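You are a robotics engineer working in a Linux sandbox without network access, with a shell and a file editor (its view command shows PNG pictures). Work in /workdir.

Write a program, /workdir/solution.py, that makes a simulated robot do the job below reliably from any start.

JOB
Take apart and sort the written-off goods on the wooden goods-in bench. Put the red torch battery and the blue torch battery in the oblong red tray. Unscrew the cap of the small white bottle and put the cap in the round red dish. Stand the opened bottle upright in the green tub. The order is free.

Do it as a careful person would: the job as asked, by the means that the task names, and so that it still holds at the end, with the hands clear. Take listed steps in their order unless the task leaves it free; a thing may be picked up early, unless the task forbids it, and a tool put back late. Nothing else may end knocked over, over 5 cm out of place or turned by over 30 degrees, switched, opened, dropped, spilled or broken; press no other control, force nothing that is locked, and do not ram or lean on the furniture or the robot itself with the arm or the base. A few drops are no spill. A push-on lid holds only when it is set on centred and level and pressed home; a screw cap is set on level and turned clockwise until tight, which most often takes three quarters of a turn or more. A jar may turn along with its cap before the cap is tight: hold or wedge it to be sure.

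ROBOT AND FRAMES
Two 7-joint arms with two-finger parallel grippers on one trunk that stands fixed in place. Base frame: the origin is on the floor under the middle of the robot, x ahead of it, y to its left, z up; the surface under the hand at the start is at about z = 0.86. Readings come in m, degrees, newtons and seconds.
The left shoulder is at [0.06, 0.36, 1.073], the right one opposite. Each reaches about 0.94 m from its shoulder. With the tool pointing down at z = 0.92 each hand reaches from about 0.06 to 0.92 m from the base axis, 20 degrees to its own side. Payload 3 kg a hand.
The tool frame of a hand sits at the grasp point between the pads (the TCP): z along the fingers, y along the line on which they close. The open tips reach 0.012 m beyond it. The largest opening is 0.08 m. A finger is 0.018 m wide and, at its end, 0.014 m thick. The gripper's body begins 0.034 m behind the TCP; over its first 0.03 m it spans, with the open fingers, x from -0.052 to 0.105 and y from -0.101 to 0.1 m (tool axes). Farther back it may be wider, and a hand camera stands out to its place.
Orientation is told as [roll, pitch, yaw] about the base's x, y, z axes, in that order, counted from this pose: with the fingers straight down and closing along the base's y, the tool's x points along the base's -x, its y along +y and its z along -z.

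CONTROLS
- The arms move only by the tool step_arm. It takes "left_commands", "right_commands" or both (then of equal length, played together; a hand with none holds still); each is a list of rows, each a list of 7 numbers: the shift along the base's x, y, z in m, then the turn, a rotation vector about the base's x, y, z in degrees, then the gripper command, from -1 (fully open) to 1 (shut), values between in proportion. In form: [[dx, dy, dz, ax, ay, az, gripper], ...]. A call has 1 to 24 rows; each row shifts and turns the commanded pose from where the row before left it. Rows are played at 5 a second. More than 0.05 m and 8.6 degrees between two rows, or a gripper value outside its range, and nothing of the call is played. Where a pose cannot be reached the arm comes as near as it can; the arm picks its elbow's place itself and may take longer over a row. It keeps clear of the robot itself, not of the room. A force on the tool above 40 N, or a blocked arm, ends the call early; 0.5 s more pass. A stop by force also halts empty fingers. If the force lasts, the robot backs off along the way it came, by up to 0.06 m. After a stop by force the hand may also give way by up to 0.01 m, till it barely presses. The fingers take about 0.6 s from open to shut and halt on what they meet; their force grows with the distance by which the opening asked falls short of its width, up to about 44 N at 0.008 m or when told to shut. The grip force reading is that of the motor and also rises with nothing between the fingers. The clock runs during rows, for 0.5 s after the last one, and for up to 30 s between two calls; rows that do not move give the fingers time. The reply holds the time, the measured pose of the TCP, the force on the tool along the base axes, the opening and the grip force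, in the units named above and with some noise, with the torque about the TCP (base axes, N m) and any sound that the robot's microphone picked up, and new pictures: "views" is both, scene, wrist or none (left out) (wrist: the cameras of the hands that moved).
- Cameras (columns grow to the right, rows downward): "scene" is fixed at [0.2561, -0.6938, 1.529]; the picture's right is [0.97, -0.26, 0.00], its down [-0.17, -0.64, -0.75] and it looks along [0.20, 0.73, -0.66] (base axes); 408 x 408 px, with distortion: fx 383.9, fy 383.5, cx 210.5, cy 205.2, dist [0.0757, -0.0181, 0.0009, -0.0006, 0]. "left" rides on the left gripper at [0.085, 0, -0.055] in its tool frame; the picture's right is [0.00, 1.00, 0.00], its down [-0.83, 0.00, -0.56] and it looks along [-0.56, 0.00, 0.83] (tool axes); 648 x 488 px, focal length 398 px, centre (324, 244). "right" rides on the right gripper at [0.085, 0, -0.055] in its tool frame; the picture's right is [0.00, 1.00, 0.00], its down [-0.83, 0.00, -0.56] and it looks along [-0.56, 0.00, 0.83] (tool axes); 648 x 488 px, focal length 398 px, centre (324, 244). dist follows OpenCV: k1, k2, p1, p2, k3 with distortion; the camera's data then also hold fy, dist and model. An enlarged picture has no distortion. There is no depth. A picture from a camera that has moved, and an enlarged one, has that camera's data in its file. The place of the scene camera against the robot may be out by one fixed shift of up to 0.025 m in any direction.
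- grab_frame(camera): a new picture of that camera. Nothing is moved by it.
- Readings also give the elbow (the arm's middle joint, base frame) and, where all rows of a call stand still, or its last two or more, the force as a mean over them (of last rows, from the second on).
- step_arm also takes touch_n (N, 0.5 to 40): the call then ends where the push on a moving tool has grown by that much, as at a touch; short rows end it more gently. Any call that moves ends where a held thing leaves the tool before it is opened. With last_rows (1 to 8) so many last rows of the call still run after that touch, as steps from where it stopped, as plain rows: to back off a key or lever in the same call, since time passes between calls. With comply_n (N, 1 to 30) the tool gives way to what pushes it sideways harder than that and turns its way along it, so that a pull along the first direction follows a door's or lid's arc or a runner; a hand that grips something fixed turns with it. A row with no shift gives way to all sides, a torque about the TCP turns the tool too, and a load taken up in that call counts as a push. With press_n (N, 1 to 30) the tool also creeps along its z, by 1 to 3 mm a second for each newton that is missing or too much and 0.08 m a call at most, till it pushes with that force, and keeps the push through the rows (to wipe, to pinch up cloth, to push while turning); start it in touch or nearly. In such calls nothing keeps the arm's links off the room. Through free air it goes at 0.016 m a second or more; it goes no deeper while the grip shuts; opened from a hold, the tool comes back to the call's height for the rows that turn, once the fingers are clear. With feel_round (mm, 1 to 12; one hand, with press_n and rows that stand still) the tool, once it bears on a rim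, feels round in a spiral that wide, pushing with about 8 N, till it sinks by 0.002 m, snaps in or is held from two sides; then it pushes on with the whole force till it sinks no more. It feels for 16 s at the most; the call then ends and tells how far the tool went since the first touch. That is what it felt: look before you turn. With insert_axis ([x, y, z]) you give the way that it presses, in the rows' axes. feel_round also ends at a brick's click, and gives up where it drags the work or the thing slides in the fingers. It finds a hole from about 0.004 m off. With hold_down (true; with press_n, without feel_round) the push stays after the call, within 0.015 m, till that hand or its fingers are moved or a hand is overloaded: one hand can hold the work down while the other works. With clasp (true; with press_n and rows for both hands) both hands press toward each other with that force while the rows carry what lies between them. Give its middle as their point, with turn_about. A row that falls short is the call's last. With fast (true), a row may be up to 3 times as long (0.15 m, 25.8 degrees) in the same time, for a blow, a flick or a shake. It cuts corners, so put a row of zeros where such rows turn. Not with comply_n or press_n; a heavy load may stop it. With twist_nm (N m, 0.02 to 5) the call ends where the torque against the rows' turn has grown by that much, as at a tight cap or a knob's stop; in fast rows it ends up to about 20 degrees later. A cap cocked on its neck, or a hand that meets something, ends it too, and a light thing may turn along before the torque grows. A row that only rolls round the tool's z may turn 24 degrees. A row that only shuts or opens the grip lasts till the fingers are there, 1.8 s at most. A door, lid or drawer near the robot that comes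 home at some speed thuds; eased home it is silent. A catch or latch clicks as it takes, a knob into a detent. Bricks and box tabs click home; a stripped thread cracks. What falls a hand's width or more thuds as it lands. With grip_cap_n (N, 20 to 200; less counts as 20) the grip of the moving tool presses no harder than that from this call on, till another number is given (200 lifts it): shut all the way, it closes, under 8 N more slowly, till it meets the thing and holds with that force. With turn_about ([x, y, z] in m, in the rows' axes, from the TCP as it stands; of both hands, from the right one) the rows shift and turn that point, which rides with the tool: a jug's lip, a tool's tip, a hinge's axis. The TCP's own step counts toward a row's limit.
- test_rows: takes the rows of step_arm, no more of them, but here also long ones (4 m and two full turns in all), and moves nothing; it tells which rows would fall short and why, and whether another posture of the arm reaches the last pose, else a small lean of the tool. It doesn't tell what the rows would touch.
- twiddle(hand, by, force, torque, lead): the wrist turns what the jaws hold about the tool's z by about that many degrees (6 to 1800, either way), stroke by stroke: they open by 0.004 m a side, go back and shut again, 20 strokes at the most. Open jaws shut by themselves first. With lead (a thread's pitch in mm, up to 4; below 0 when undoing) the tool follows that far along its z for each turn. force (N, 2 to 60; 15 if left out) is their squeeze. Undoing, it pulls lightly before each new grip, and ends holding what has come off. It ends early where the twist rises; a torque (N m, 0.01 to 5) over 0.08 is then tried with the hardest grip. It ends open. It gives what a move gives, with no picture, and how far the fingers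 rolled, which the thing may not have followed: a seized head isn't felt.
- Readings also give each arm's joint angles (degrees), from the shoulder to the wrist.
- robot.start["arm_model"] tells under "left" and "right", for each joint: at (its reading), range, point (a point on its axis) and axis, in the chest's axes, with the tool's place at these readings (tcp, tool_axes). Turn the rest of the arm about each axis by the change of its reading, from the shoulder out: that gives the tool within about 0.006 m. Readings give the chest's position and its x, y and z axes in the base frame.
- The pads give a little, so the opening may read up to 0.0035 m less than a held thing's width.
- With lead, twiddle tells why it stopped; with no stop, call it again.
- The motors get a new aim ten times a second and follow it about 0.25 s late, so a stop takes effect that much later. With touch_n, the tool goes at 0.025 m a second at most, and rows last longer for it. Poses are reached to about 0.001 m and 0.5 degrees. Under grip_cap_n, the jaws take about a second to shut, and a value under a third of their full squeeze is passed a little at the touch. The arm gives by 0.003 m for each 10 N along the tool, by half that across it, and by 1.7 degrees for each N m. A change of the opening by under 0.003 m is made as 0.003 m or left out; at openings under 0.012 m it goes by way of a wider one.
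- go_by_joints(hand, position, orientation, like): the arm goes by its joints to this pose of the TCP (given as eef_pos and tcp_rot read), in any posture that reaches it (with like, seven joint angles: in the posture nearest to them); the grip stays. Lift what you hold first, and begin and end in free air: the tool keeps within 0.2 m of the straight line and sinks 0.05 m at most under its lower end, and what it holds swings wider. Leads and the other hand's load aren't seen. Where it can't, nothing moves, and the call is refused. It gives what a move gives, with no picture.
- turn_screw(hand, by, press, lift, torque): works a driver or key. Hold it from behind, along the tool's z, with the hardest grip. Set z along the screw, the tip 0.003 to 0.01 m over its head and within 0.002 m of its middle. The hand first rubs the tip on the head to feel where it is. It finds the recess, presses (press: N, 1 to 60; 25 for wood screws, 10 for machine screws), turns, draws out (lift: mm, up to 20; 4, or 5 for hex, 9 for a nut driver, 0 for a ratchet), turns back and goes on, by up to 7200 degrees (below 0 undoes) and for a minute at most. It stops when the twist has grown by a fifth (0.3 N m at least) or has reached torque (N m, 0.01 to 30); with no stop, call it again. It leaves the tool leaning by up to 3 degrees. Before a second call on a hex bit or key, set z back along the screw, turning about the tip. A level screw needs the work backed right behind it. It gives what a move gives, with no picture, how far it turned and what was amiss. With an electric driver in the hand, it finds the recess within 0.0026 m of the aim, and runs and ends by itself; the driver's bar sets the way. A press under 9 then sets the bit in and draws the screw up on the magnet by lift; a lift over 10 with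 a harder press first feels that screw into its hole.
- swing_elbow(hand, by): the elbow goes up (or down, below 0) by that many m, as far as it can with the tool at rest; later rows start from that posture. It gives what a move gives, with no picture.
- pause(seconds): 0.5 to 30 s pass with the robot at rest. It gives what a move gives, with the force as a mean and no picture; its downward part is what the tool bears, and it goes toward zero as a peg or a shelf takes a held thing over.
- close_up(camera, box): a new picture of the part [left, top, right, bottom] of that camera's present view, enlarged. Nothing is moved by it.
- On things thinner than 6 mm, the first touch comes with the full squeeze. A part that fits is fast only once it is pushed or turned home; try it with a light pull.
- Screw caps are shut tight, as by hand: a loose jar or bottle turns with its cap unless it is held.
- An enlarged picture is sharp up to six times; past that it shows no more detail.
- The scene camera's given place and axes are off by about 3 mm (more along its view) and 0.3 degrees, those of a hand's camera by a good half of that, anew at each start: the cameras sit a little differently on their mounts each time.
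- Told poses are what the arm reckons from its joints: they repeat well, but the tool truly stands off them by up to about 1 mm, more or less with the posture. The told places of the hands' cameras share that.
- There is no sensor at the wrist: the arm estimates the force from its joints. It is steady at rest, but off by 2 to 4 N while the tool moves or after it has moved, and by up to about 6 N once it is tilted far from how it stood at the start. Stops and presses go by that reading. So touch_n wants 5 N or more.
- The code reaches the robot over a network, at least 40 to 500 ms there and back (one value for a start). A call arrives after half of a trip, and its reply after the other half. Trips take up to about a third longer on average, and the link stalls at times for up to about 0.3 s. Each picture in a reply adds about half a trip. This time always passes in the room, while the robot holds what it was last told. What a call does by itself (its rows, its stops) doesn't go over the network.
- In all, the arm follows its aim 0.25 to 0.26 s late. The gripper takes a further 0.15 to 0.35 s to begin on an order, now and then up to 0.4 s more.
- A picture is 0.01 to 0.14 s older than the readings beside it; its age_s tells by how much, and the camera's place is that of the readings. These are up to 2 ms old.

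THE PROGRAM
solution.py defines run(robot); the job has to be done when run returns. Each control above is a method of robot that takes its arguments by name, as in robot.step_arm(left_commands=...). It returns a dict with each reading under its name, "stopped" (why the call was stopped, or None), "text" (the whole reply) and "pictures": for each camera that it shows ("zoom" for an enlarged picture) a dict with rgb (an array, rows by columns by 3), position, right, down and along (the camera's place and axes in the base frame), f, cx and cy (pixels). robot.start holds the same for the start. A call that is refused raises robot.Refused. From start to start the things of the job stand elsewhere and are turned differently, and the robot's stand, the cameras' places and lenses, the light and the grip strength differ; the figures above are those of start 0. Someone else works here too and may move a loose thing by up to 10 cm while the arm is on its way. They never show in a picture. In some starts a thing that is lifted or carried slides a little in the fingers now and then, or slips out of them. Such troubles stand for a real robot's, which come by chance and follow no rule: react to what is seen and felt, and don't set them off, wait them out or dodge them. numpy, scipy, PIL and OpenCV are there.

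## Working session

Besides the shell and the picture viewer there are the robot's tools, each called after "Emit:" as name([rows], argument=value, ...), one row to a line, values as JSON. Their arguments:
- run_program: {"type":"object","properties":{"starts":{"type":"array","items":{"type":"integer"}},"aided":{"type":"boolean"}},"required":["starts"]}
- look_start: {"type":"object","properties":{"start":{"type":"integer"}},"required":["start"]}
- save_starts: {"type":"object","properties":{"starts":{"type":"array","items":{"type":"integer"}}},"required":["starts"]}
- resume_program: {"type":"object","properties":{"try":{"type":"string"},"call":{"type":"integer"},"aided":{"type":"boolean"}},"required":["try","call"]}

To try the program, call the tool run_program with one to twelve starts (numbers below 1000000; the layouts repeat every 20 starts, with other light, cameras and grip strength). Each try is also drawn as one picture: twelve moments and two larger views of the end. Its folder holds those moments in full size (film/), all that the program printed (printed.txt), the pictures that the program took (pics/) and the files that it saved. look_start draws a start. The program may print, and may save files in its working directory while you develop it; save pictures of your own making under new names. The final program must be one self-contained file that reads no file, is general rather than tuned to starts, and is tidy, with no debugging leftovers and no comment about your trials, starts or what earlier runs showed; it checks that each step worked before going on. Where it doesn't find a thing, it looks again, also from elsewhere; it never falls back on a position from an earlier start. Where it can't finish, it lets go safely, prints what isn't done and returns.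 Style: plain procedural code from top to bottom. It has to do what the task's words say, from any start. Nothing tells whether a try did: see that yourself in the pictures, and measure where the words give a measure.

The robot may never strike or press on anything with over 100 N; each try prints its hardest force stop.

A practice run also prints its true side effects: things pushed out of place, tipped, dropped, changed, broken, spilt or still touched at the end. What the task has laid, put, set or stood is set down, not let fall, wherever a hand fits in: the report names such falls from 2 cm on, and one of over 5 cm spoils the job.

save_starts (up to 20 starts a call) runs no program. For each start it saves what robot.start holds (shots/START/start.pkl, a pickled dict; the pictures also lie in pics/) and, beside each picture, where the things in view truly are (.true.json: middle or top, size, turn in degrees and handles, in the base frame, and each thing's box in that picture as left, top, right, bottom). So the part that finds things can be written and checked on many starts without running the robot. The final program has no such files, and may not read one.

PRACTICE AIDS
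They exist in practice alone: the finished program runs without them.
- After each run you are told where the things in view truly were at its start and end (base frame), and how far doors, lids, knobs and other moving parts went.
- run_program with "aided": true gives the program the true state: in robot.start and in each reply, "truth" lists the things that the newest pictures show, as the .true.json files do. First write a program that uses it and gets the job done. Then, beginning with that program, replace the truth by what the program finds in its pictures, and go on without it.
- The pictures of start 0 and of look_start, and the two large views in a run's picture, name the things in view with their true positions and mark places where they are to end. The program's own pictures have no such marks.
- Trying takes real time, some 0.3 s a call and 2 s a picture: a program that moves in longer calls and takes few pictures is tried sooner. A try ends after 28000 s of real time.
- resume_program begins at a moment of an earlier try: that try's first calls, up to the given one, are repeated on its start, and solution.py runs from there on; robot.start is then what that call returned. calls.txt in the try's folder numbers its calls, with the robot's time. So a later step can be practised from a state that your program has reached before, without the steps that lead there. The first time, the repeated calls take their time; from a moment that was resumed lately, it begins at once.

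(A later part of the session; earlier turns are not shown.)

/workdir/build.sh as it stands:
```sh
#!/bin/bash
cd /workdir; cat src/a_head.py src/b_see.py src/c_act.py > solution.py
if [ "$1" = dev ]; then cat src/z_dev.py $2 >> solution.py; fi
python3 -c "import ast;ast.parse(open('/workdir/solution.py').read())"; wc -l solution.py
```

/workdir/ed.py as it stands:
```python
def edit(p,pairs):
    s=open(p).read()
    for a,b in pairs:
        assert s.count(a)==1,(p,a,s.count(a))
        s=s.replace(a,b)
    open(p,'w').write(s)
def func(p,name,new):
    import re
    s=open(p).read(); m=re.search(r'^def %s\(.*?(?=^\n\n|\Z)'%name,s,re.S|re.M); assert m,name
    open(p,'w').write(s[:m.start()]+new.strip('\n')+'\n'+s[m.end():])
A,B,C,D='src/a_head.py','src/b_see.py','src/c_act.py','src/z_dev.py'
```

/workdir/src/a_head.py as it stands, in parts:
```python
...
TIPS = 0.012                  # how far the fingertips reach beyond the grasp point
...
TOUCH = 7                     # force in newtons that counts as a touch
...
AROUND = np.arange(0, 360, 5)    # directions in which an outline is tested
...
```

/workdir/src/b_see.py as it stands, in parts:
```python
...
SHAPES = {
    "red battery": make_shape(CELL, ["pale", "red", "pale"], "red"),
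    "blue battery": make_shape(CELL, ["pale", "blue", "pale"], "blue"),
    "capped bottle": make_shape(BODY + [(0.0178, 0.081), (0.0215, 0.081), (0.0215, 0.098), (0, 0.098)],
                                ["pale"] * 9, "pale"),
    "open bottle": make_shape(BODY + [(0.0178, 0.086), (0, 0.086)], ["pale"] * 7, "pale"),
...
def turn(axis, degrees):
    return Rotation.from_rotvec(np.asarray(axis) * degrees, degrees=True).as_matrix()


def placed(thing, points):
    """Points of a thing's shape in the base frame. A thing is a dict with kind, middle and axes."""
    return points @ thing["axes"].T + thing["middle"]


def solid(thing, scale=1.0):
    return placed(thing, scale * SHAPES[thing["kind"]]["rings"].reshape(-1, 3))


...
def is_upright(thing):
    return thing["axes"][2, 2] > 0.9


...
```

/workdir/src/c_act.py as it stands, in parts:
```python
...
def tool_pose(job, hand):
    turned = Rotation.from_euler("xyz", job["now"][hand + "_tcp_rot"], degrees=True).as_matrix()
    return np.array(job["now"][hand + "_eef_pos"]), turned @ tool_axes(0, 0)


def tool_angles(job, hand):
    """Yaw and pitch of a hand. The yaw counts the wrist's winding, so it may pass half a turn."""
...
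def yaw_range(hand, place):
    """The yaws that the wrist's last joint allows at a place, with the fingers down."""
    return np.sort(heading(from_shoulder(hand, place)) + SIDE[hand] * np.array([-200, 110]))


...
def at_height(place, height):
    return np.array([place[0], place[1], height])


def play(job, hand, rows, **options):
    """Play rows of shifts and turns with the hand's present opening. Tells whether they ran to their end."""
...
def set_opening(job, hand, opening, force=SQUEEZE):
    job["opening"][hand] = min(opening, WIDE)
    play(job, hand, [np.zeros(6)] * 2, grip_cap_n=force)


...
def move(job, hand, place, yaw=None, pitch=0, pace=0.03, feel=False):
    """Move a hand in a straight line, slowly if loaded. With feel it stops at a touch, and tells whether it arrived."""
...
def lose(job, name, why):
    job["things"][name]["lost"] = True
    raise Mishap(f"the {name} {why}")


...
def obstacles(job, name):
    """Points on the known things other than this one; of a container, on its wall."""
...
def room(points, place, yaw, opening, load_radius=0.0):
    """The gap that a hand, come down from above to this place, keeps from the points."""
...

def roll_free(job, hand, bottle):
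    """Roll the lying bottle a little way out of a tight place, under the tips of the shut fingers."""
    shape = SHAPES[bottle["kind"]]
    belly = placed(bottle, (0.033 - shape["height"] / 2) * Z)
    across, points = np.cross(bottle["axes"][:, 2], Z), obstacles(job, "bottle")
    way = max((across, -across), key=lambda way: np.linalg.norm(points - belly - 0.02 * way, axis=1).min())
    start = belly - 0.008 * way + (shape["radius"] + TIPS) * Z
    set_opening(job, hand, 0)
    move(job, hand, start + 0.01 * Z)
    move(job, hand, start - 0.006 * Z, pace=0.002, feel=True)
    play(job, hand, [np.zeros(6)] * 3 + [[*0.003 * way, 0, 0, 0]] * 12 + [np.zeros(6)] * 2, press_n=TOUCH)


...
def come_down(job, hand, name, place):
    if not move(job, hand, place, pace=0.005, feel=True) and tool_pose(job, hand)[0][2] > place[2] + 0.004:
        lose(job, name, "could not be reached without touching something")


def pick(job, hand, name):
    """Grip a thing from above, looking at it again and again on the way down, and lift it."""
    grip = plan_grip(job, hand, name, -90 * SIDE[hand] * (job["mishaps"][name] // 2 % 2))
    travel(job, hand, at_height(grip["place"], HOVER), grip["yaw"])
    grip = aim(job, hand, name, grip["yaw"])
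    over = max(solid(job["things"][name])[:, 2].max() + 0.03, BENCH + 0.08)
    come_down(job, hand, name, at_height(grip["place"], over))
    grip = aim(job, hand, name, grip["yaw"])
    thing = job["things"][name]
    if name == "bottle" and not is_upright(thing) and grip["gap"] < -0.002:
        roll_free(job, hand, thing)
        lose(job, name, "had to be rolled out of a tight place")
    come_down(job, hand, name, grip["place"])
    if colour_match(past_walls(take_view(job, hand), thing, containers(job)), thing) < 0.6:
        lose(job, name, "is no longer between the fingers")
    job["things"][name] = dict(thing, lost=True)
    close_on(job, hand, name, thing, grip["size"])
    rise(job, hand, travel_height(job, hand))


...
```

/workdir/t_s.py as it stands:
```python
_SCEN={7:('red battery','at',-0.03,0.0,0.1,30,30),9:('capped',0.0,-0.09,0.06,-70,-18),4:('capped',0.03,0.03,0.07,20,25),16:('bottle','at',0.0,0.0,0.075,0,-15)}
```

View /workdir/v/m.png

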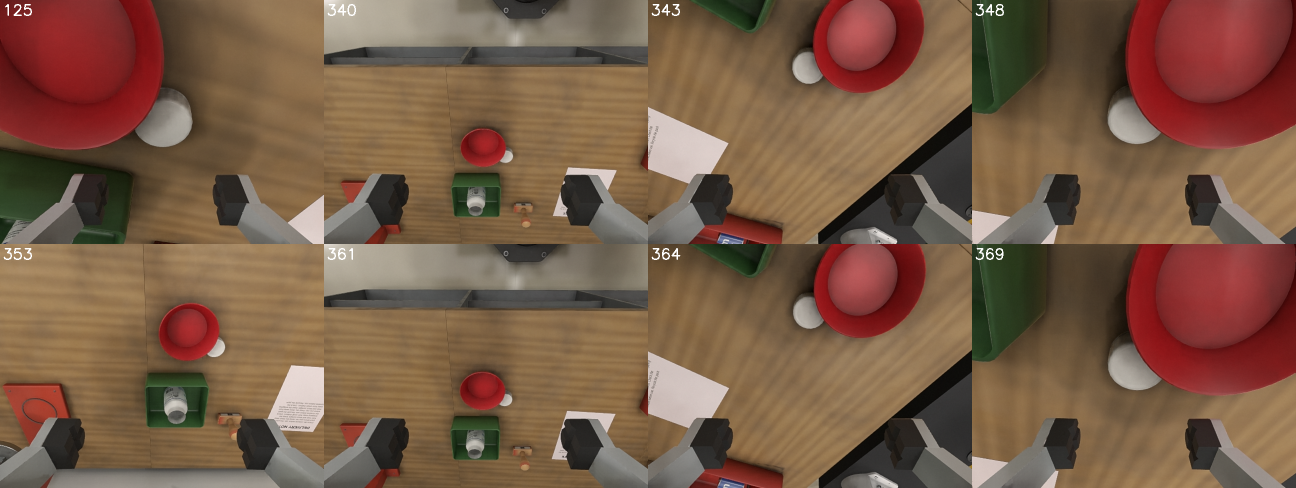

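```bash
cd /workdir && python3 - <<'E'
from ed import *
func(C,'roll_free','''
def draw_free(job, hand, name):
    """Slide the flat cap, or roll a lying thing, out of a tight place under the tips of the shut fingers."""
    thing, points = job["things"][name], obstacles(job, name)
    shape = SHAPES[thing["kind"]]
    belly = placed(thing, min(0.033 - shape["height"] / 2, 0) * Z)
    if is_upright(thing):
        ways, lead, length = [turn(Z, angle) @ X for angle in AROUND], 0.006, 0.054
    else:
        across = np.cross(thing["axes"][:, 2], Z)
        ways, lead, length = [across, -across], -0.3 * shape["radius"], 1.4 * shape["radius"]
    way = max(ways, key=lambda way: np.linalg.norm(points - belly - 0.02 * way, axis=1).min())
    start = at_height(belly + lead * way, solid(thing)[:, 2].max() + TIPS)
    present = tool_angles(job, hand)[0]
    yaw = max(np.arange(*yaw_range(hand, start), 10),
              key=lambda yaw: min(room(points, start, yaw, 0), 0.01) - 3e-5 * abs(yaw - present))
    set_opening(job, hand, 0)
    move(job, hand, at_height(start, tool_pose(job, hand)[0][2]), yaw)
    come_down(job, hand, name, start + 0.008 * Z)
    move(job, hand, start - 0.004 * Z, pace=0.002, feel=True)
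    still = [np.zeros(6)] * 3
    play(job, hand, still + [[*length / 16 * way, 0, 0, 0]] * 16 + still, press_n=TOUCH)
''')
edit(C,[('''    if name == "bottle" and not is_upright(thing) and grip["gap"] < -0.002:
        roll_free(job, hand, thing)
        lose(job, name, "had to be rolled out of a tight place")
''','''    if (name == "cap" or not is_upright(thing)) and grip["gap"] < -0.002:
        draw_free(job, hand, name)
        lose(job, name, "had to be drawn out of a tight place")
''')])
open('t_s.py','w').write("""_SCEN={7:('cap','at',0.035,0.076,0.042,0,0),0:('cap','at',0.084,0.0,0.062,0,0),3:('cap','at',0.05,-0.067,0.045,0,0),5:('cap','at',0.04,0.085,0.07,-30,50),
9:('bottle','at',0.02,0.028,0.05,0,45),8:('red battery','at',-0.03,0.04,0.035,0,55),2:('bottle','at',0.02,0.1,0.04,0,45),6:('cap','at',-0.02,0.0,0.1,0,30)}
""")
E
cat t_base.py t_s.py > /tmp/t.py; ./build.sh dev /tmp/t.py
```

```text
1238 solution.py
```

Emit:
run_program(starts=[7,0,3,5,9,8,2,6], aided=true)

```text
start 7: the program ran to its end; ended at 369 s after 199 calls; force stops 0; side effects: none; picture: runs/035_start7/film.png
truly, at the start (base frame, m): torch battery middle [0.47, 0.1, 0.89], turned 180.0 degrees; faulty goods tray top [0.53, 0.3, 0.864], turned -180.0 degrees; torch battery middle [0.59, 0.11, 0.89], turned 180.0 degrees; pill bottle middle [0.57, -0.05, 0.908], turned -180.0 degrees; ball dish top [0.55, -0.25, 0.864], turned 180.0 degrees; food waste tub top [0.72, -0.25, 0.863], turned -180.0 degrees; faulty goods tray middle [0.53, 0.3, 0.882], turned -180.0 degrees; ball dish middle [0.55, -0.25, 0.878], turned 180.0 degrees; lid middle [0.57, -0.05, 0.95], turned 180.0 degrees; food waste tub middle [0.72, -0.25, 0.89], turned -180.0 degrees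; can press ram middle [0.769, -0.6, 1.091], slid to 0.0 (shut 0.0, open 0.105); empty carton middle [0.8, 0.47, 0.95], turned -87.0 degrees; delivery note middle [0.75, 0.09, 0.86], turned -94.0 degrees
truly, at the end (base frame, m): torch battery middle [0.486, 0.3, 0.894], turned 180.0 degrees; faulty goods tray top [0.53, 0.3, 0.864], turned -180.0 degrees; torch battery middle [0.545, 0.302, 0.894], turned -151.0 degrees; pill bottle middle [0.72, -0.252, 0.912], turned -179.0 degrees; ball dish top [0.55, -0.25, 0.864], turned 180.0 degrees; faulty goods tray middle [0.53, 0.3, 0.882], turned -180.0 degrees
truly, parts that move: can press ram slides from 0 (shut) to 105 (open) mm: 0 at the start, 0 to 0 on the way, 0 at the end; can press lever turns from 0 (shut) to 135 (open) degrees: 0 at the start, 0 to 0 on the way, 0 at the end
0 scenario ('cap', 'at', 0.035, 0.076, 0.042, 0, 0)
105 Mishap: the cap slipped out of the right hand.
240 Mishap: the blue battery is not where it was expected.

start 0: the program ran to its end; ended at 467 s after 247 calls; force stops 0; side effects: none; picture: runs/035_start0/film.png
truly, at the start (base frame, m): torch battery middle [0.37, 0.05, 0.89], turned 180.0 degrees; faulty goods tray top [0.43, 0.25, 0.864], turned -180.0 degrees; torch battery middle [0.49, 0.06, 0.89], turned 180.0 degrees; pill bottle middle [0.47, -0.1, 0.908], turned -180.0 degrees; ball dish top [0.45, -0.3, 0.864], turned 180.0 degrees; food waste tub top [0.62, -0.3, 0.863], turned -180.0 degrees; lid middle [0.47, -0.1, 0.95], turned 180.0 degrees; ball dish middle [0.45, -0.3, 0.878], turned 180.0 degrees; food waste tub middle [0.62, -0.3, 0.89], turned -180.0 degrees; faulty goods tray middle [0.43, 0.25, 0.882], turned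 -180.0 degrees; rubber stamp middle [0.7, -0.15, 0.899], turned -90.0 degrees; delivery note middle [0.65, 0.04, 0.86], turned -94.0 degrees; empty carton middle [0.7, 0.42, 0.95], turned -87.0 degrees
truly, at the end (base frame, m): torch battery middle [0.384, 0.25, 0.894], turned -180.0 degrees; faulty goods tray top [0.43, 0.25, 0.864], turned -180.0 degrees; torch battery middle [0.445, 0.25, 0.894], turned 180.0 degrees; pill bottle middle [0.636, -0.3, 0.912], turned -175.0 degrees; ball dish top [0.449, -0.298, 0.864], turned -180.0 degrees; food waste tub top [0.62, -0.3, 0.863], turned 180.0 degrees; lid middle [0.45, -0.299, 0.873], turned -56.0 degrees; ball dish middle [0.449, -0.298, 0.878], turned -180.0 degrees; faulty goods tray middle [0.43, 0.25, 0.882], turned -180.0 degrees
truly, parts that move: can press ram slides from 0 (shut) to 105 (open) mm: 0 at the start, 0 to 0 on the way, 0 at the end
0 scenario ('cap', 'at', 0.084, 0.0, 0.062, 0, 0)
105 Mishap: the cap slipped out of the right hand.
198 Mishap: the cap had to be drawn out of a tight place.
235 Mishap: the cap had to be drawn out of a tight place.
270 Mishap: the blue battery slipped out of the left hand.

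start 3: the program ran to its end; ended at 455 s after 247 calls; force stops 0; side effects: none; picture: runs/035_start3/film.png
truly, at the start (base frame, m): torch battery middle [0.37, 0.0, 0.89], turned 180.0 degrees; faulty goods tray top [0.43, 0.2, 0.864], turned -180.0 degrees; torch battery middle [0.49, 0.01, 0.89], turned 180.0 degrees; pill bottle middle [0.47, -0.15, 0.908], turned -180.0 degrees; ball dish top [0.45, -0.35, 0.864], turned 180.0 degrees; food waste tub top [0.62, -0.35, 0.863], turned -180.0 degrees; ball dish middle [0.45, -0.35, 0.878], turned 180.0 degrees; lid middle [0.47, -0.15, 0.95], turned 180.0 degrees; food waste tub middle [0.62, -0.35, 0.89], turned -180.0 degrees; delivery note middle [0.65, -0.01, 0.86], turned -94.0 degrees; rubber stamp middle [0.7, -0.2, 0.899], turned -90.0 degrees; faulty goods tray middle [0.43, 0.2, 0.882], turned -180.0 degrees; empty carton middle [0.7, 0.37, 0.95], turned -87.0 degrees
truly, at the end (base frame, m): torch battery middle [0.387, 0.2, 0.894], turned 180.0 degrees; faulty goods tray top [0.43, 0.2, 0.864], turned -180.0 degrees; torch battery middle [0.445, 0.2, 0.894], turned -91.0 degrees; pill bottle middle [0.622, -0.351, 0.912], turned -174.0 degrees; ball dish top [0.45, -0.35, 0.864], turned -180.0 degrees; food waste tub top [0.62, -0.35, 0.863], turned 180.0 degrees; lid middle [0.451, -0.352, 0.873], turned -97.0 degrees; ball dish middle [0.45, -0.35, 0.878], turned -180.0 degrees; faulty goods tray middle [0.43, 0.2, 0.882], turned -180.0 degrees
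truly, parts that move: can press ram slides from 0 (shut) to 105 (open) mm: 0 at the start, 0 to 0 on the way, 0 at the end
0 scenario ('cap', 'at', 0.05, -0.067, 0.045, 0, 0)
102 Mishap: the cap slipped out of the right hand.
196 Mishap: the cap had to be drawn out of a tight place.
230 Mishap: the cap had to be drawn out of a tight place.
252 Mishap: the blue battery is not where it was expected.

start 5: the program ran to its end; ended at 400 s after 187 calls; force stops 0; side effects: none; picture: runs/035_start5/film.png
truly, at the start (base frame, m): torch battery middle [0.42, 0.05, 0.89], turned 180.0 degrees; faulty goods tray top [0.48, 0.25, 0.864], turned -180.0 degrees; torch battery middle [0.54, 0.06, 0.89], turned 180.0 degrees; pill bottle middle [0.52, -0.1, 0.908], turned -180.0 degrees; ball dish top [0.5, -0.3, 0.864], turned 180.0 degrees; food waste tub top [0.67, -0.3, 0.863], turned -180.0 degrees; ball dish middle [0.5, -0.3, 0.878], turned 180.0 degrees; food waste tub middle [0.67, -0.3, 0.89], turned -180.0 degrees; lid middle [0.52, -0.1, 0.95], turned 180.0 degrees; faulty goods tray middle [0.48, 0.25, 0.882], turned -180.0 degrees; can press ram middle [0.719, -0.65, 1.091], slid to 0.0 (shut 0.0, open 0.105); rubber stamp middle [0.75, -0.15, 0.899], turned -90.0 degrees; delivery note middle [0.7, 0.04, 0.86], turned -94.0 degrees
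truly, at the end (base frame, m): torch battery middle [0.437, 0.248, 0.894], turned 179.0 degrees; faulty goods tray top [0.48, 0.25, 0.864], turned -180.0 degrees; torch battery middle [0.498, 0.25, 0.894], turned -180.0 degrees; pill bottle middle [0.669, -0.301, 0.912], turned -179.0 degrees; ball dish top [0.5, -0.3, 0.864], turned -180.0 degrees; food waste tub top [0.67, -0.3, 0.863], turned 180.0 degrees; lid middle [0.499, -0.301, 0.873], turned -135.0 degrees; ball dish middle [0.5, -0.3, 0.878], turned -180.0 degrees; faulty goods tray middle [0.48, 0.25, 0.882], turned -180.0 degrees
truly, parts that move: can press ram slides from 0 (shut) to 105 (open) mm: 0 at the start, 0 to 0 on the way, 0 at the end
0 scenario ('cap', 'at', 0.04, 0.085, 0.07, -30, 50)
114 Mishap: the cap slipped out of the right hand.

start 9: the program ran to its end; ended at 335 s after 166 calls; force stops 0; side effects: none; picture: runs/035_start9/film.png
truly, at the start (base frame, m): torch battery middle [0.42, 0.05, 0.89], turned 180.0 degrees; faulty goods tray top [0.48, 0.25, 0.864], turned -180.0 degrees; torch battery middle [0.54, 0.06, 0.89], turned 180.0 degrees; pill bottle middle [0.52, -0.1, 0.908], turned -180.0 degrees; ball dish top [0.5, -0.3, 0.864], turned 180.0 degrees; food waste tub top [0.67, -0.3, 0.863], turned -180.0 degrees; lid middle [0.52, -0.1, 0.95], turned 180.0 degrees; ball dish middle [0.5, -0.3, 0.878], turned 180.0 degrees; food waste tub middle [0.67, -0.3, 0.89], turned -180.0 degrees; rubber stamp middle [0.75, -0.15, 0.899], turned -90.0 degrees; faulty goods tray middle [0.48, 0.25, 0.882], turned -180.0 degrees; delivery note middle [0.7, 0.04, 0.86], turned -94.0 degrees; empty carton middle [0.75, 0.42, 0.95], turned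 -87.0 degrees; can press ram middle [0.719, -0.65, 1.091], slid to 0.0 (shut 0.0, open 0.105)
truly, at the end (base frame, m): torch battery middle [0.437, 0.248, 0.894], turned -180.0 degrees; faulty goods tray top [0.48, 0.25, 0.864], turned -180.0 degrees; torch battery middle [0.499, 0.246, 0.894], turned -180.0 degrees; pill bottle middle [0.523, -0.102, 0.908], turned -177.0 degrees; ball dish top [0.5, -0.301, 0.864], turned -180.0 degrees; food waste tub top [0.67, -0.3, 0.863], turned -180.0 degrees; lid middle [0.498, -0.304, 0.873], turned -34.0 degrees; ball dish middle [0.5, -0.301, 0.878], turned -180.0 degrees; faulty goods tray middle [0.48, 0.25, 0.882], turned -180.0 degrees
truly, parts that move: can press ram slides from 0 (shut) to 105 (open) mm: 0 at the start, 0 to 0 on the way, 0 at the end
0 scenario ('bottle', 'at', 0.02, 0.028, 0.05, 0, 45)
156 Mishap: the right hand did not get to [ 0.69  -0.276  1.031].
160 Mishap: the right hand did not get to [ 0.69  -0.276  1.031].
166 Mishap: the right hand did not get to [ 0.69  -0.276  1.031].
170 Mishap: the right hand did not get to [ 0.69  -0.276  1.031].
174 Mishap: the right hand did not get to [ 0.69  -0.276  1.031].
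178 Mishap: the right hand did not get to [ 0.69  -0.276  1.031].
183 Mishap: the right hand did not get to [ 0.69  -0.276  1.031].
187 Mishap: the right hand did not get to [ 0.69  -0.276  1.031].
334 Not done: the bottle into the tub.

start 8: the program ran to its end; ended at 696 s after 335 calls; force stops 0; side effects: none; picture: runs/035_start8/film.png
truly, at the start (base frame, m): torch battery middle [0.37, 0.05, 0.89], turned 180.0 degrees; faulty goods tray top [0.43, 0.25, 0.864], turned -180.0 degrees; torch battery middle [0.49, 0.06, 0.89], turned 180.0 degrees; pill bottle middle [0.47, -0.1, 0.908], turned -180.0 degrees; ball dish top [0.45, -0.3, 0.864], turned 180.0 degrees; food waste tub top [0.62, -0.3, 0.863], turned -180.0 degrees; food waste tub middle [0.62, -0.3, 0.89], turned -180.0 degrees; lid middle [0.47, -0.1, 0.95], turned 180.0 degrees; ball dish middle [0.45, -0.3, 0.878], turned 180.0 degrees; rubber stamp middle [0.7, -0.15, 0.899], turned -90.0 degrees; delivery note middle [0.65, 0.04, 0.86], turned -94.0 degrees; can press ram middle [0.669, -0.65, 1.091], slid to 0.0 (shut 0.0, open 0.105); faulty goods tray middle [0.43, 0.25, 0.882], turned -180.0 degrees; empty carton middle [0.7, 0.42, 0.95], turned -87.0 degrees; can press lever middle [0.765, -0.673, 1.202], turned to 0.0 degrees (shut 0.0, open 135.0)
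truly, at the end (base frame, m): torch battery middle [0.443, 0.249, 0.88], turned 1.0 degrees; faulty goods tray top [0.43, 0.25, 0.864], turned 180.0 degrees; torch battery middle [0.383, 0.248, 0.894], turned -104.0 degrees; pill bottle middle [0.62, -0.301, 0.912], turned 180.0 degrees; ball dish top [0.45, -0.3, 0.864], turned 180.0 degrees; food waste tub top [0.62, -0.3, 0.863], turned 180.0 degrees; lid middle [0.451, -0.301, 0.873], turned 0.0 degrees; ball dish middle [0.45, -0.3, 0.878], turned 180.0 degrees; faulty goods tray middle [0.43, 0.25, 0.882], turned 180.0 degrees; can press ram middle [0.669, -0.65, 1.091], slid to 0.0 (shut 0.0, open 0.105)
truly, parts that move: can press ram slides from 0 (shut) to 105 (open) mm: 0 at the start, 0 to 0 on the way, 0 at the end; can press lever turns from 0 (shut) to 135 (open) degrees: 0 at the start, 0 to 0 on the way, 0 at the end
0 scenario ('red battery', 'at', -0.03, 0.04, 0.035, 0, 55)
304 Mishap: the left hand did not get to [0.399 0.289 0.935].
321 Mishap: the red battery slipped out of the left hand.
421 Mishap: the red battery had to be drawn out of a tight place.

start 2: the program ran to its end; ended at 471 s after 238 calls; force stops 0; side effects: pill bottle tipped; picture: runs/035_start2/film.png
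truly, at the start (base frame, m): torch battery middle [0.37, 0.05, 0.89], turned 180.0 degrees; faulty goods tray top [0.43, 0.25, 0.864], turned 180.0 degrees; torch battery middle [0.49, 0.06, 0.89], turned 180.0 degrees; pill bottle middle [0.47, -0.1, 0.908], turned 180.0 degrees; ball dish top [0.45, -0.3, 0.864], turned 180.0 degrees; food waste tub top [0.62, -0.3, 0.863], turned 180.0 degrees; food waste tub middle [0.62, -0.3, 0.89], turned 180.0 degrees; delivery note middle [0.65, 0.04, 0.86], turned -94.0 degrees; lid middle [0.47, -0.1, 0.95], turned 180.0 degrees; ball dish middle [0.45, -0.3, 0.878], turned 180.0 degrees; can press ram middle [0.669, -0.65, 1.091], slid to 0.0 (shut 0.0, open 0.105); faulty goods tray middle [0.43, 0.25, 0.882], turned 180.0 degrees; rubber stamp middle [0.7, -0.15, 0.899], turned -90.0 degrees; can press lever middle [0.765, -0.674, 1.202], turned to 0.0 degrees (shut 0.0, open 135.0); empty carton middle [0.7, 0.42, 0.95], turned -87.0 degrees
truly, at the end (base frame, m): torch battery middle [0.384, 0.253, 0.894], turned -179.0 degrees; faulty goods tray top [0.43, 0.25, 0.864], turned 180.0 degrees; torch battery middle [0.444, 0.249, 0.894], turned -153.0 degrees; pill bottle middle [0.682, -0.197, 0.885], turned 36.0 degrees; ball dish top [0.45, -0.3, 0.864], turned 180.0 degrees; food waste tub top [0.62, -0.308, 0.863], turned 176.0 degrees; lid middle [0.447, -0.302, 0.873], turned 0.0 degrees; ball dish middle [0.45, -0.3, 0.878], turned 180.0 degrees; faulty goods tray middle [0.43, 0.25, 0.882], turned 180.0 degrees; can press ram middle [0.669, -0.65, 1.091], slid to 0.0 (shut 0.0, open 0.105)
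truly, parts that move: can press ram slides from 0 (shut) to 105 (open) mm: 0 at the start, 0 to 0 on the way, 0 at the end; can press lever turns from 0 (shut) to 135 (open) degrees: 0 at the start, 0 to 0 on the way, 0 at the end
0 scenario ('bottle', 'at', 0.02, 0.1, 0.04, 0, 45)
165 Mishap: the bottle slipped out of the right hand.
186 Mishap: the bottle could not be reached without touching something.
207 Mishap: the bottle could not be reached without touching something.
230 Mishap: the blue battery is not where it was expected.
371 Mishap: the bottle could not be reached without touching something.
392 Mishap: the bottle could not be reached without touching something.
412 Mishap: the bottle could not be reached without touching something.
433 Mishap: the bottle could not be reached without touching something.
454 Mishap: the bottle could not be reached without touching something.
471 Not done: the bottle into the tub.

start 6: the program ran to its end; ended at 579 s after 304 calls; force stops 0; side effects: none; picture: runs/035_start6/film.png
truly, at the start (base frame, m): torch battery middle [0.47, 0.1, 0.89], turned 180.0 degrees; faulty goods tray top [0.53, 0.3, 0.864], turned 180.0 degrees; torch battery middle [0.59, 0.11, 0.89], turned 180.0 degrees; pill bottle middle [0.57, -0.05, 0.908], turned 180.0 degrees; ball dish top [0.55, -0.25, 0.864], turned 180.0 degrees; food waste tub top [0.72, -0.25, 0.863], turned 180.0 degrees; lid middle [0.57, -0.05, 0.95], turned 180.0 degrees; ball dish middle [0.55, -0.25, 0.878], turned 180.0 degrees; faulty goods tray middle [0.53, 0.3, 0.882], turned 180.0 degrees; food waste tub middle [0.72, -0.25, 0.89], turned 180.0 degrees; rubber stamp middle [0.8, -0.1, 0.899], turned -90.0 degrees; delivery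 note middle [0.75, 0.09, 0.86], turned -94.0 degrees
truly, at the end (base frame, m): torch battery middle [0.487, 0.299, 0.894], turned -180.0 degrees; faulty goods tray top [0.53, 0.3, 0.864], turned 180.0 degrees; torch battery middle [0.546, 0.299, 0.88], turned 0.0 degrees; pill bottle middle [0.705, -0.25, 0.912], turned -164.0 degrees; ball dish top [0.545, -0.262, 0.864], turned 180.0 degrees; food waste tub top [0.72, -0.25, 0.863], turned 180.0 degrees; faulty goods tray middle [0.53, 0.3, 0.882], turned 180.0 degrees; lid middle [0.538, -0.282, 0.873], turned 64.0 degrees
truly, parts that move: can press ram slides from 0 (shut) to 105 (open) mm: 0 at the start, 0 to 0 on the way, 0 at the end
0 scenario ('cap', 'at', -0.02, 0.0, 0.1, 0, 30)
103 Mishap: the cap slipped out of the right hand.
193 Mishap: the cap had to be drawn out of a tight place.
227 Mishap: the cap had to be drawn out of a tight place.
260 Mishap: the blue battery slipped out of the left hand.
412 Mishap: the cap had to be drawn out of a tight place.
450 Mishap: the cap had to be drawn out of a tight place.
485 Mishap: the cap had to be drawn out of a tight place.
524 Mishap: the cap had to be drawn out of a tight place.
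560 Mishap: the cap had to be drawn out of a tight place.
579 Not done: the cap into the dish.
```

```bash
cd /workdir && ls && wc -l src/*.py clean_v4.py && cat src/a_head.py && cat t_s.py t_base.py
```

```text
bm.pkl
bm.py
build.sh
bv.py
casts.pkl
casts.py
clean_v3.py
clean_v4.py
col.py
crop.py
ed.py
ev.py
kin.py
lg.sh
mkset.py
mont.py
off.py
ov.py
pics
runs
setA.pkl
shots
showf.py
solution.py
src
src_v1
src_v2
start0
summ.py
t_base.py
t_hook.py
t_reach.py
t_s.py
tr.py
tr2.py
trk.py
tune.py
v
    56 src/a_head.py
   335 src/b_see.py
   751 src/c_act.py
    69 src/z_dev.py
  1132 clean_v4.py
  2343 total
"""Sort the written-off goods: open bottle into the tub, its cap into the dish, batteries into the tray.

Things are found by fitting simple shapes to the pictures of the hand cameras. The bottle is opened
in the air: one hand, the holder, grips its body from the side while the other, the top hand,
unscrews the cap from above. Lengths are in metres, angles in degrees, places in the base frame.
"""
import cv2
import numpy as np
from scipy.spatial.transform import Rotation

X, Y, Z = np.eye(3)
SIDE = {"left": 1, "right": -1}
OTHER = {"left": "right", "right": "left"}
GOAL = {"bottle": "tub", "cap": "dish", "blue battery": "tray", "red battery": "tray"}
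CONTAINERS = ("tray", "dish", "tub")
TRIES = 8                     # mishaps with one thing before it is given up

BENCH = 0.86
FLOOR = 0.004                 # thickness of a container's floor
CLEAR = BENCH + 0.12          # what travels above this height passes over the things of the job
LOW = BENCH + 0.08            # and above this one over all of them but the bottle
HOVER = BENCH + 0.21          # height from which a hand comes down on a thing
HOLD_LEVEL = BENCH + 0.195    # height of the holder, at which its camera passes over a battery
WIDE = 0.08                   # largest opening of the fingers
TIPS = 0.012                  # how far the fingertips reach beyond the grasp point
REACH = 0.74                  # from a shoulder, seen from above, with the fingers down
ACROSS = 0.17                 # how far a hand reaches beyond the robot's middle
TOUCH = 7                     # force in newtons that counts as a touch
SQUEEZE = 25                  # grip force in newtons
FULL_FORCE = 200              # grip force that keeps the bottle from turning with its cap

# Heights over a standing thing's foot at which it is gripped from above, and its width there.
GRIP = {"red battery": (0.04, 0.033), "blue battery": (0.04, 0.033), "cap": (0.012, 0.0435),
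        "capped bottle": (0.093, 0.0435), "open bottle": (0.091, 0.0365)}
GRIP_ACROSS = {"red battery": 0.033, "blue battery": 0.033, "cap": 0.044, "bottle": 0.05}    # widths of lying things
GRIP_ALONG = {"red battery": 0.06, "blue battery": 0.06, "cap": 0.017}                      # and their lengths
BODY_GRIP = 0.024             # height over the bottle's foot at which the holder grips it

# Places from which the hands look over the bench: x, y toward the hand's own side, z and pitch.
LOOKOUTS = ((0.33, 0.22, 1.27, 8), (0.33, 0.05, 1.22, 8), (0.33, 0.45, 1.25, 8), (0.52, 0.2, 1.22, 0))

UNSEEN = 0.4                  # match of what a picture does not show
GLIMPSED = 0.3                # least match for a thing on which a hand is coming down
STILL_THERE = 0.5             # least match for a thing at the place where it is expected
FOUND = 0.58                  # least match for a thing anywhere else
SURE = 0.7                    # match at which the search for a thing ends
STICK = 3.0                   # gain in match for each metre that it takes to shift a fitted shape
STEPS = (0.008, 0.004, 0.002, 0.001, 0.0005)
AROUND = np.arange(0, 360, 5)    # directions in which an outline is tested
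RAYS = np.stack([np.cos(np.radians(AROUND)), np.sin(np.radians(AROUND))], axis=1)
THIRDS = (AROUND - AROUND[::6, None]) % 360 < 120


class Mishap(Exception):
    """A step did not work."""

_SCEN={7:('cap','at',0.035,0.076,0.042,0,0),0:('cap','at',0.084,0.0,0.062,0,0),3:('cap','at',0.05,-0.067,0.045,0,0),5:('cap','at',0.04,0.085,0.07,-30,50),
9:('bottle','at',0.02,0.028,0.05,0,45),8:('red battery','at',-0.03,0.04,0.035,0,55),2:('bottle','at',0.02,0.1,0.04,0,45),6:('cap','at',-0.02,0.0,0.1,0,30)}

_POS={0: [0.511, 0.1577, 1.1462], 1: [0.6359, 0.1002, 1.1073], 2: [0.5799, 0.0992, 1.1053], 3: [0.5445, 0.0537, 1.2001], 4: [0.5745, 0.2657, 1.2015], 5: [0.4967, 0.1318, 1.1963], 6: [0.4725, 0.2412, 1.175], 7: [0.5665, 0.2739, 1.198], 8: [0.6185, 0.1461, 1.2038], 9: [0.6329, 0.1749, 1.1463], 10: [0.6172, 0.3237, 1.101], 11: [0.5036, 0.1631, 1.1196], 12: [0.4817, 0.3591, 1.1733], 13: [0.5791, 0.2741, 1.1459], 14: [0.5842, 0.2439, 1.2019], 15: [0.519, 0.1199, 1.2077], 16: [0.5749, 0.2675, 1.1783], 17: [0.5639, 0.3103, 1.1285], 18: [0.6331, 0.2538, 1.1809], 19: [0.6469, 0.2308, 1.1575]}
def _layout(robot): return min(_POS,key=lambda i:np.linalg.norm(np.array(_POS[i])-robot.start['left_eef_pos']))
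_F=[None]
def _drop(job,hand):
    _say('INJECT',_F[0],hand); _F[0]=None
    job['robot'].step_arm(**{hand+'_commands':[[0]*6+[-1]]*3}); job['now'].update(job['robot'].step_arm(**{hand+'_commands':[[0]*6+[1]]*5}))
    check_holds(job)
_put=put
def put(job,hand,target):
    n=job['load'][hand]['name']
    if _F[0] and _F[0][0]==n:
        what=_F[0][1]
        if what=='at':
            box=job['things'][target]['middle']; p=np.array([box[0]+_F[0][2],box[1]+_F[0][3],BENCH+_F[0][4]+hang(job,hand)])
            travel(job,hand,p,_F[0][5] if len(_F[0])>5 else 0,_F[0][6] if len(_F[0])>6 else 0); _drop(job,hand)
        if what=='holder': _drop(job,OTHER[hand])
    _put(job,hand,target)
_hand_over=hand_over
def hand_over(job,top,holder):
    if _F[0] and _F[0][0]=='capped':
        p=tool_pose(job,top)[0]; travel(job,top,np.array([p[0]+_F[0][1],p[1]+_F[0][2],BENCH+_F[0][3]+hang(job,top)]),_F[0][4],_F[0][5]); _drop(job,top)
    _hand_over(job,top,holder)
def _test(robot):
    _F[0]=_SCEN.get(_layout(robot)); print('scenario',_F[0]); _real_run(robot)
```

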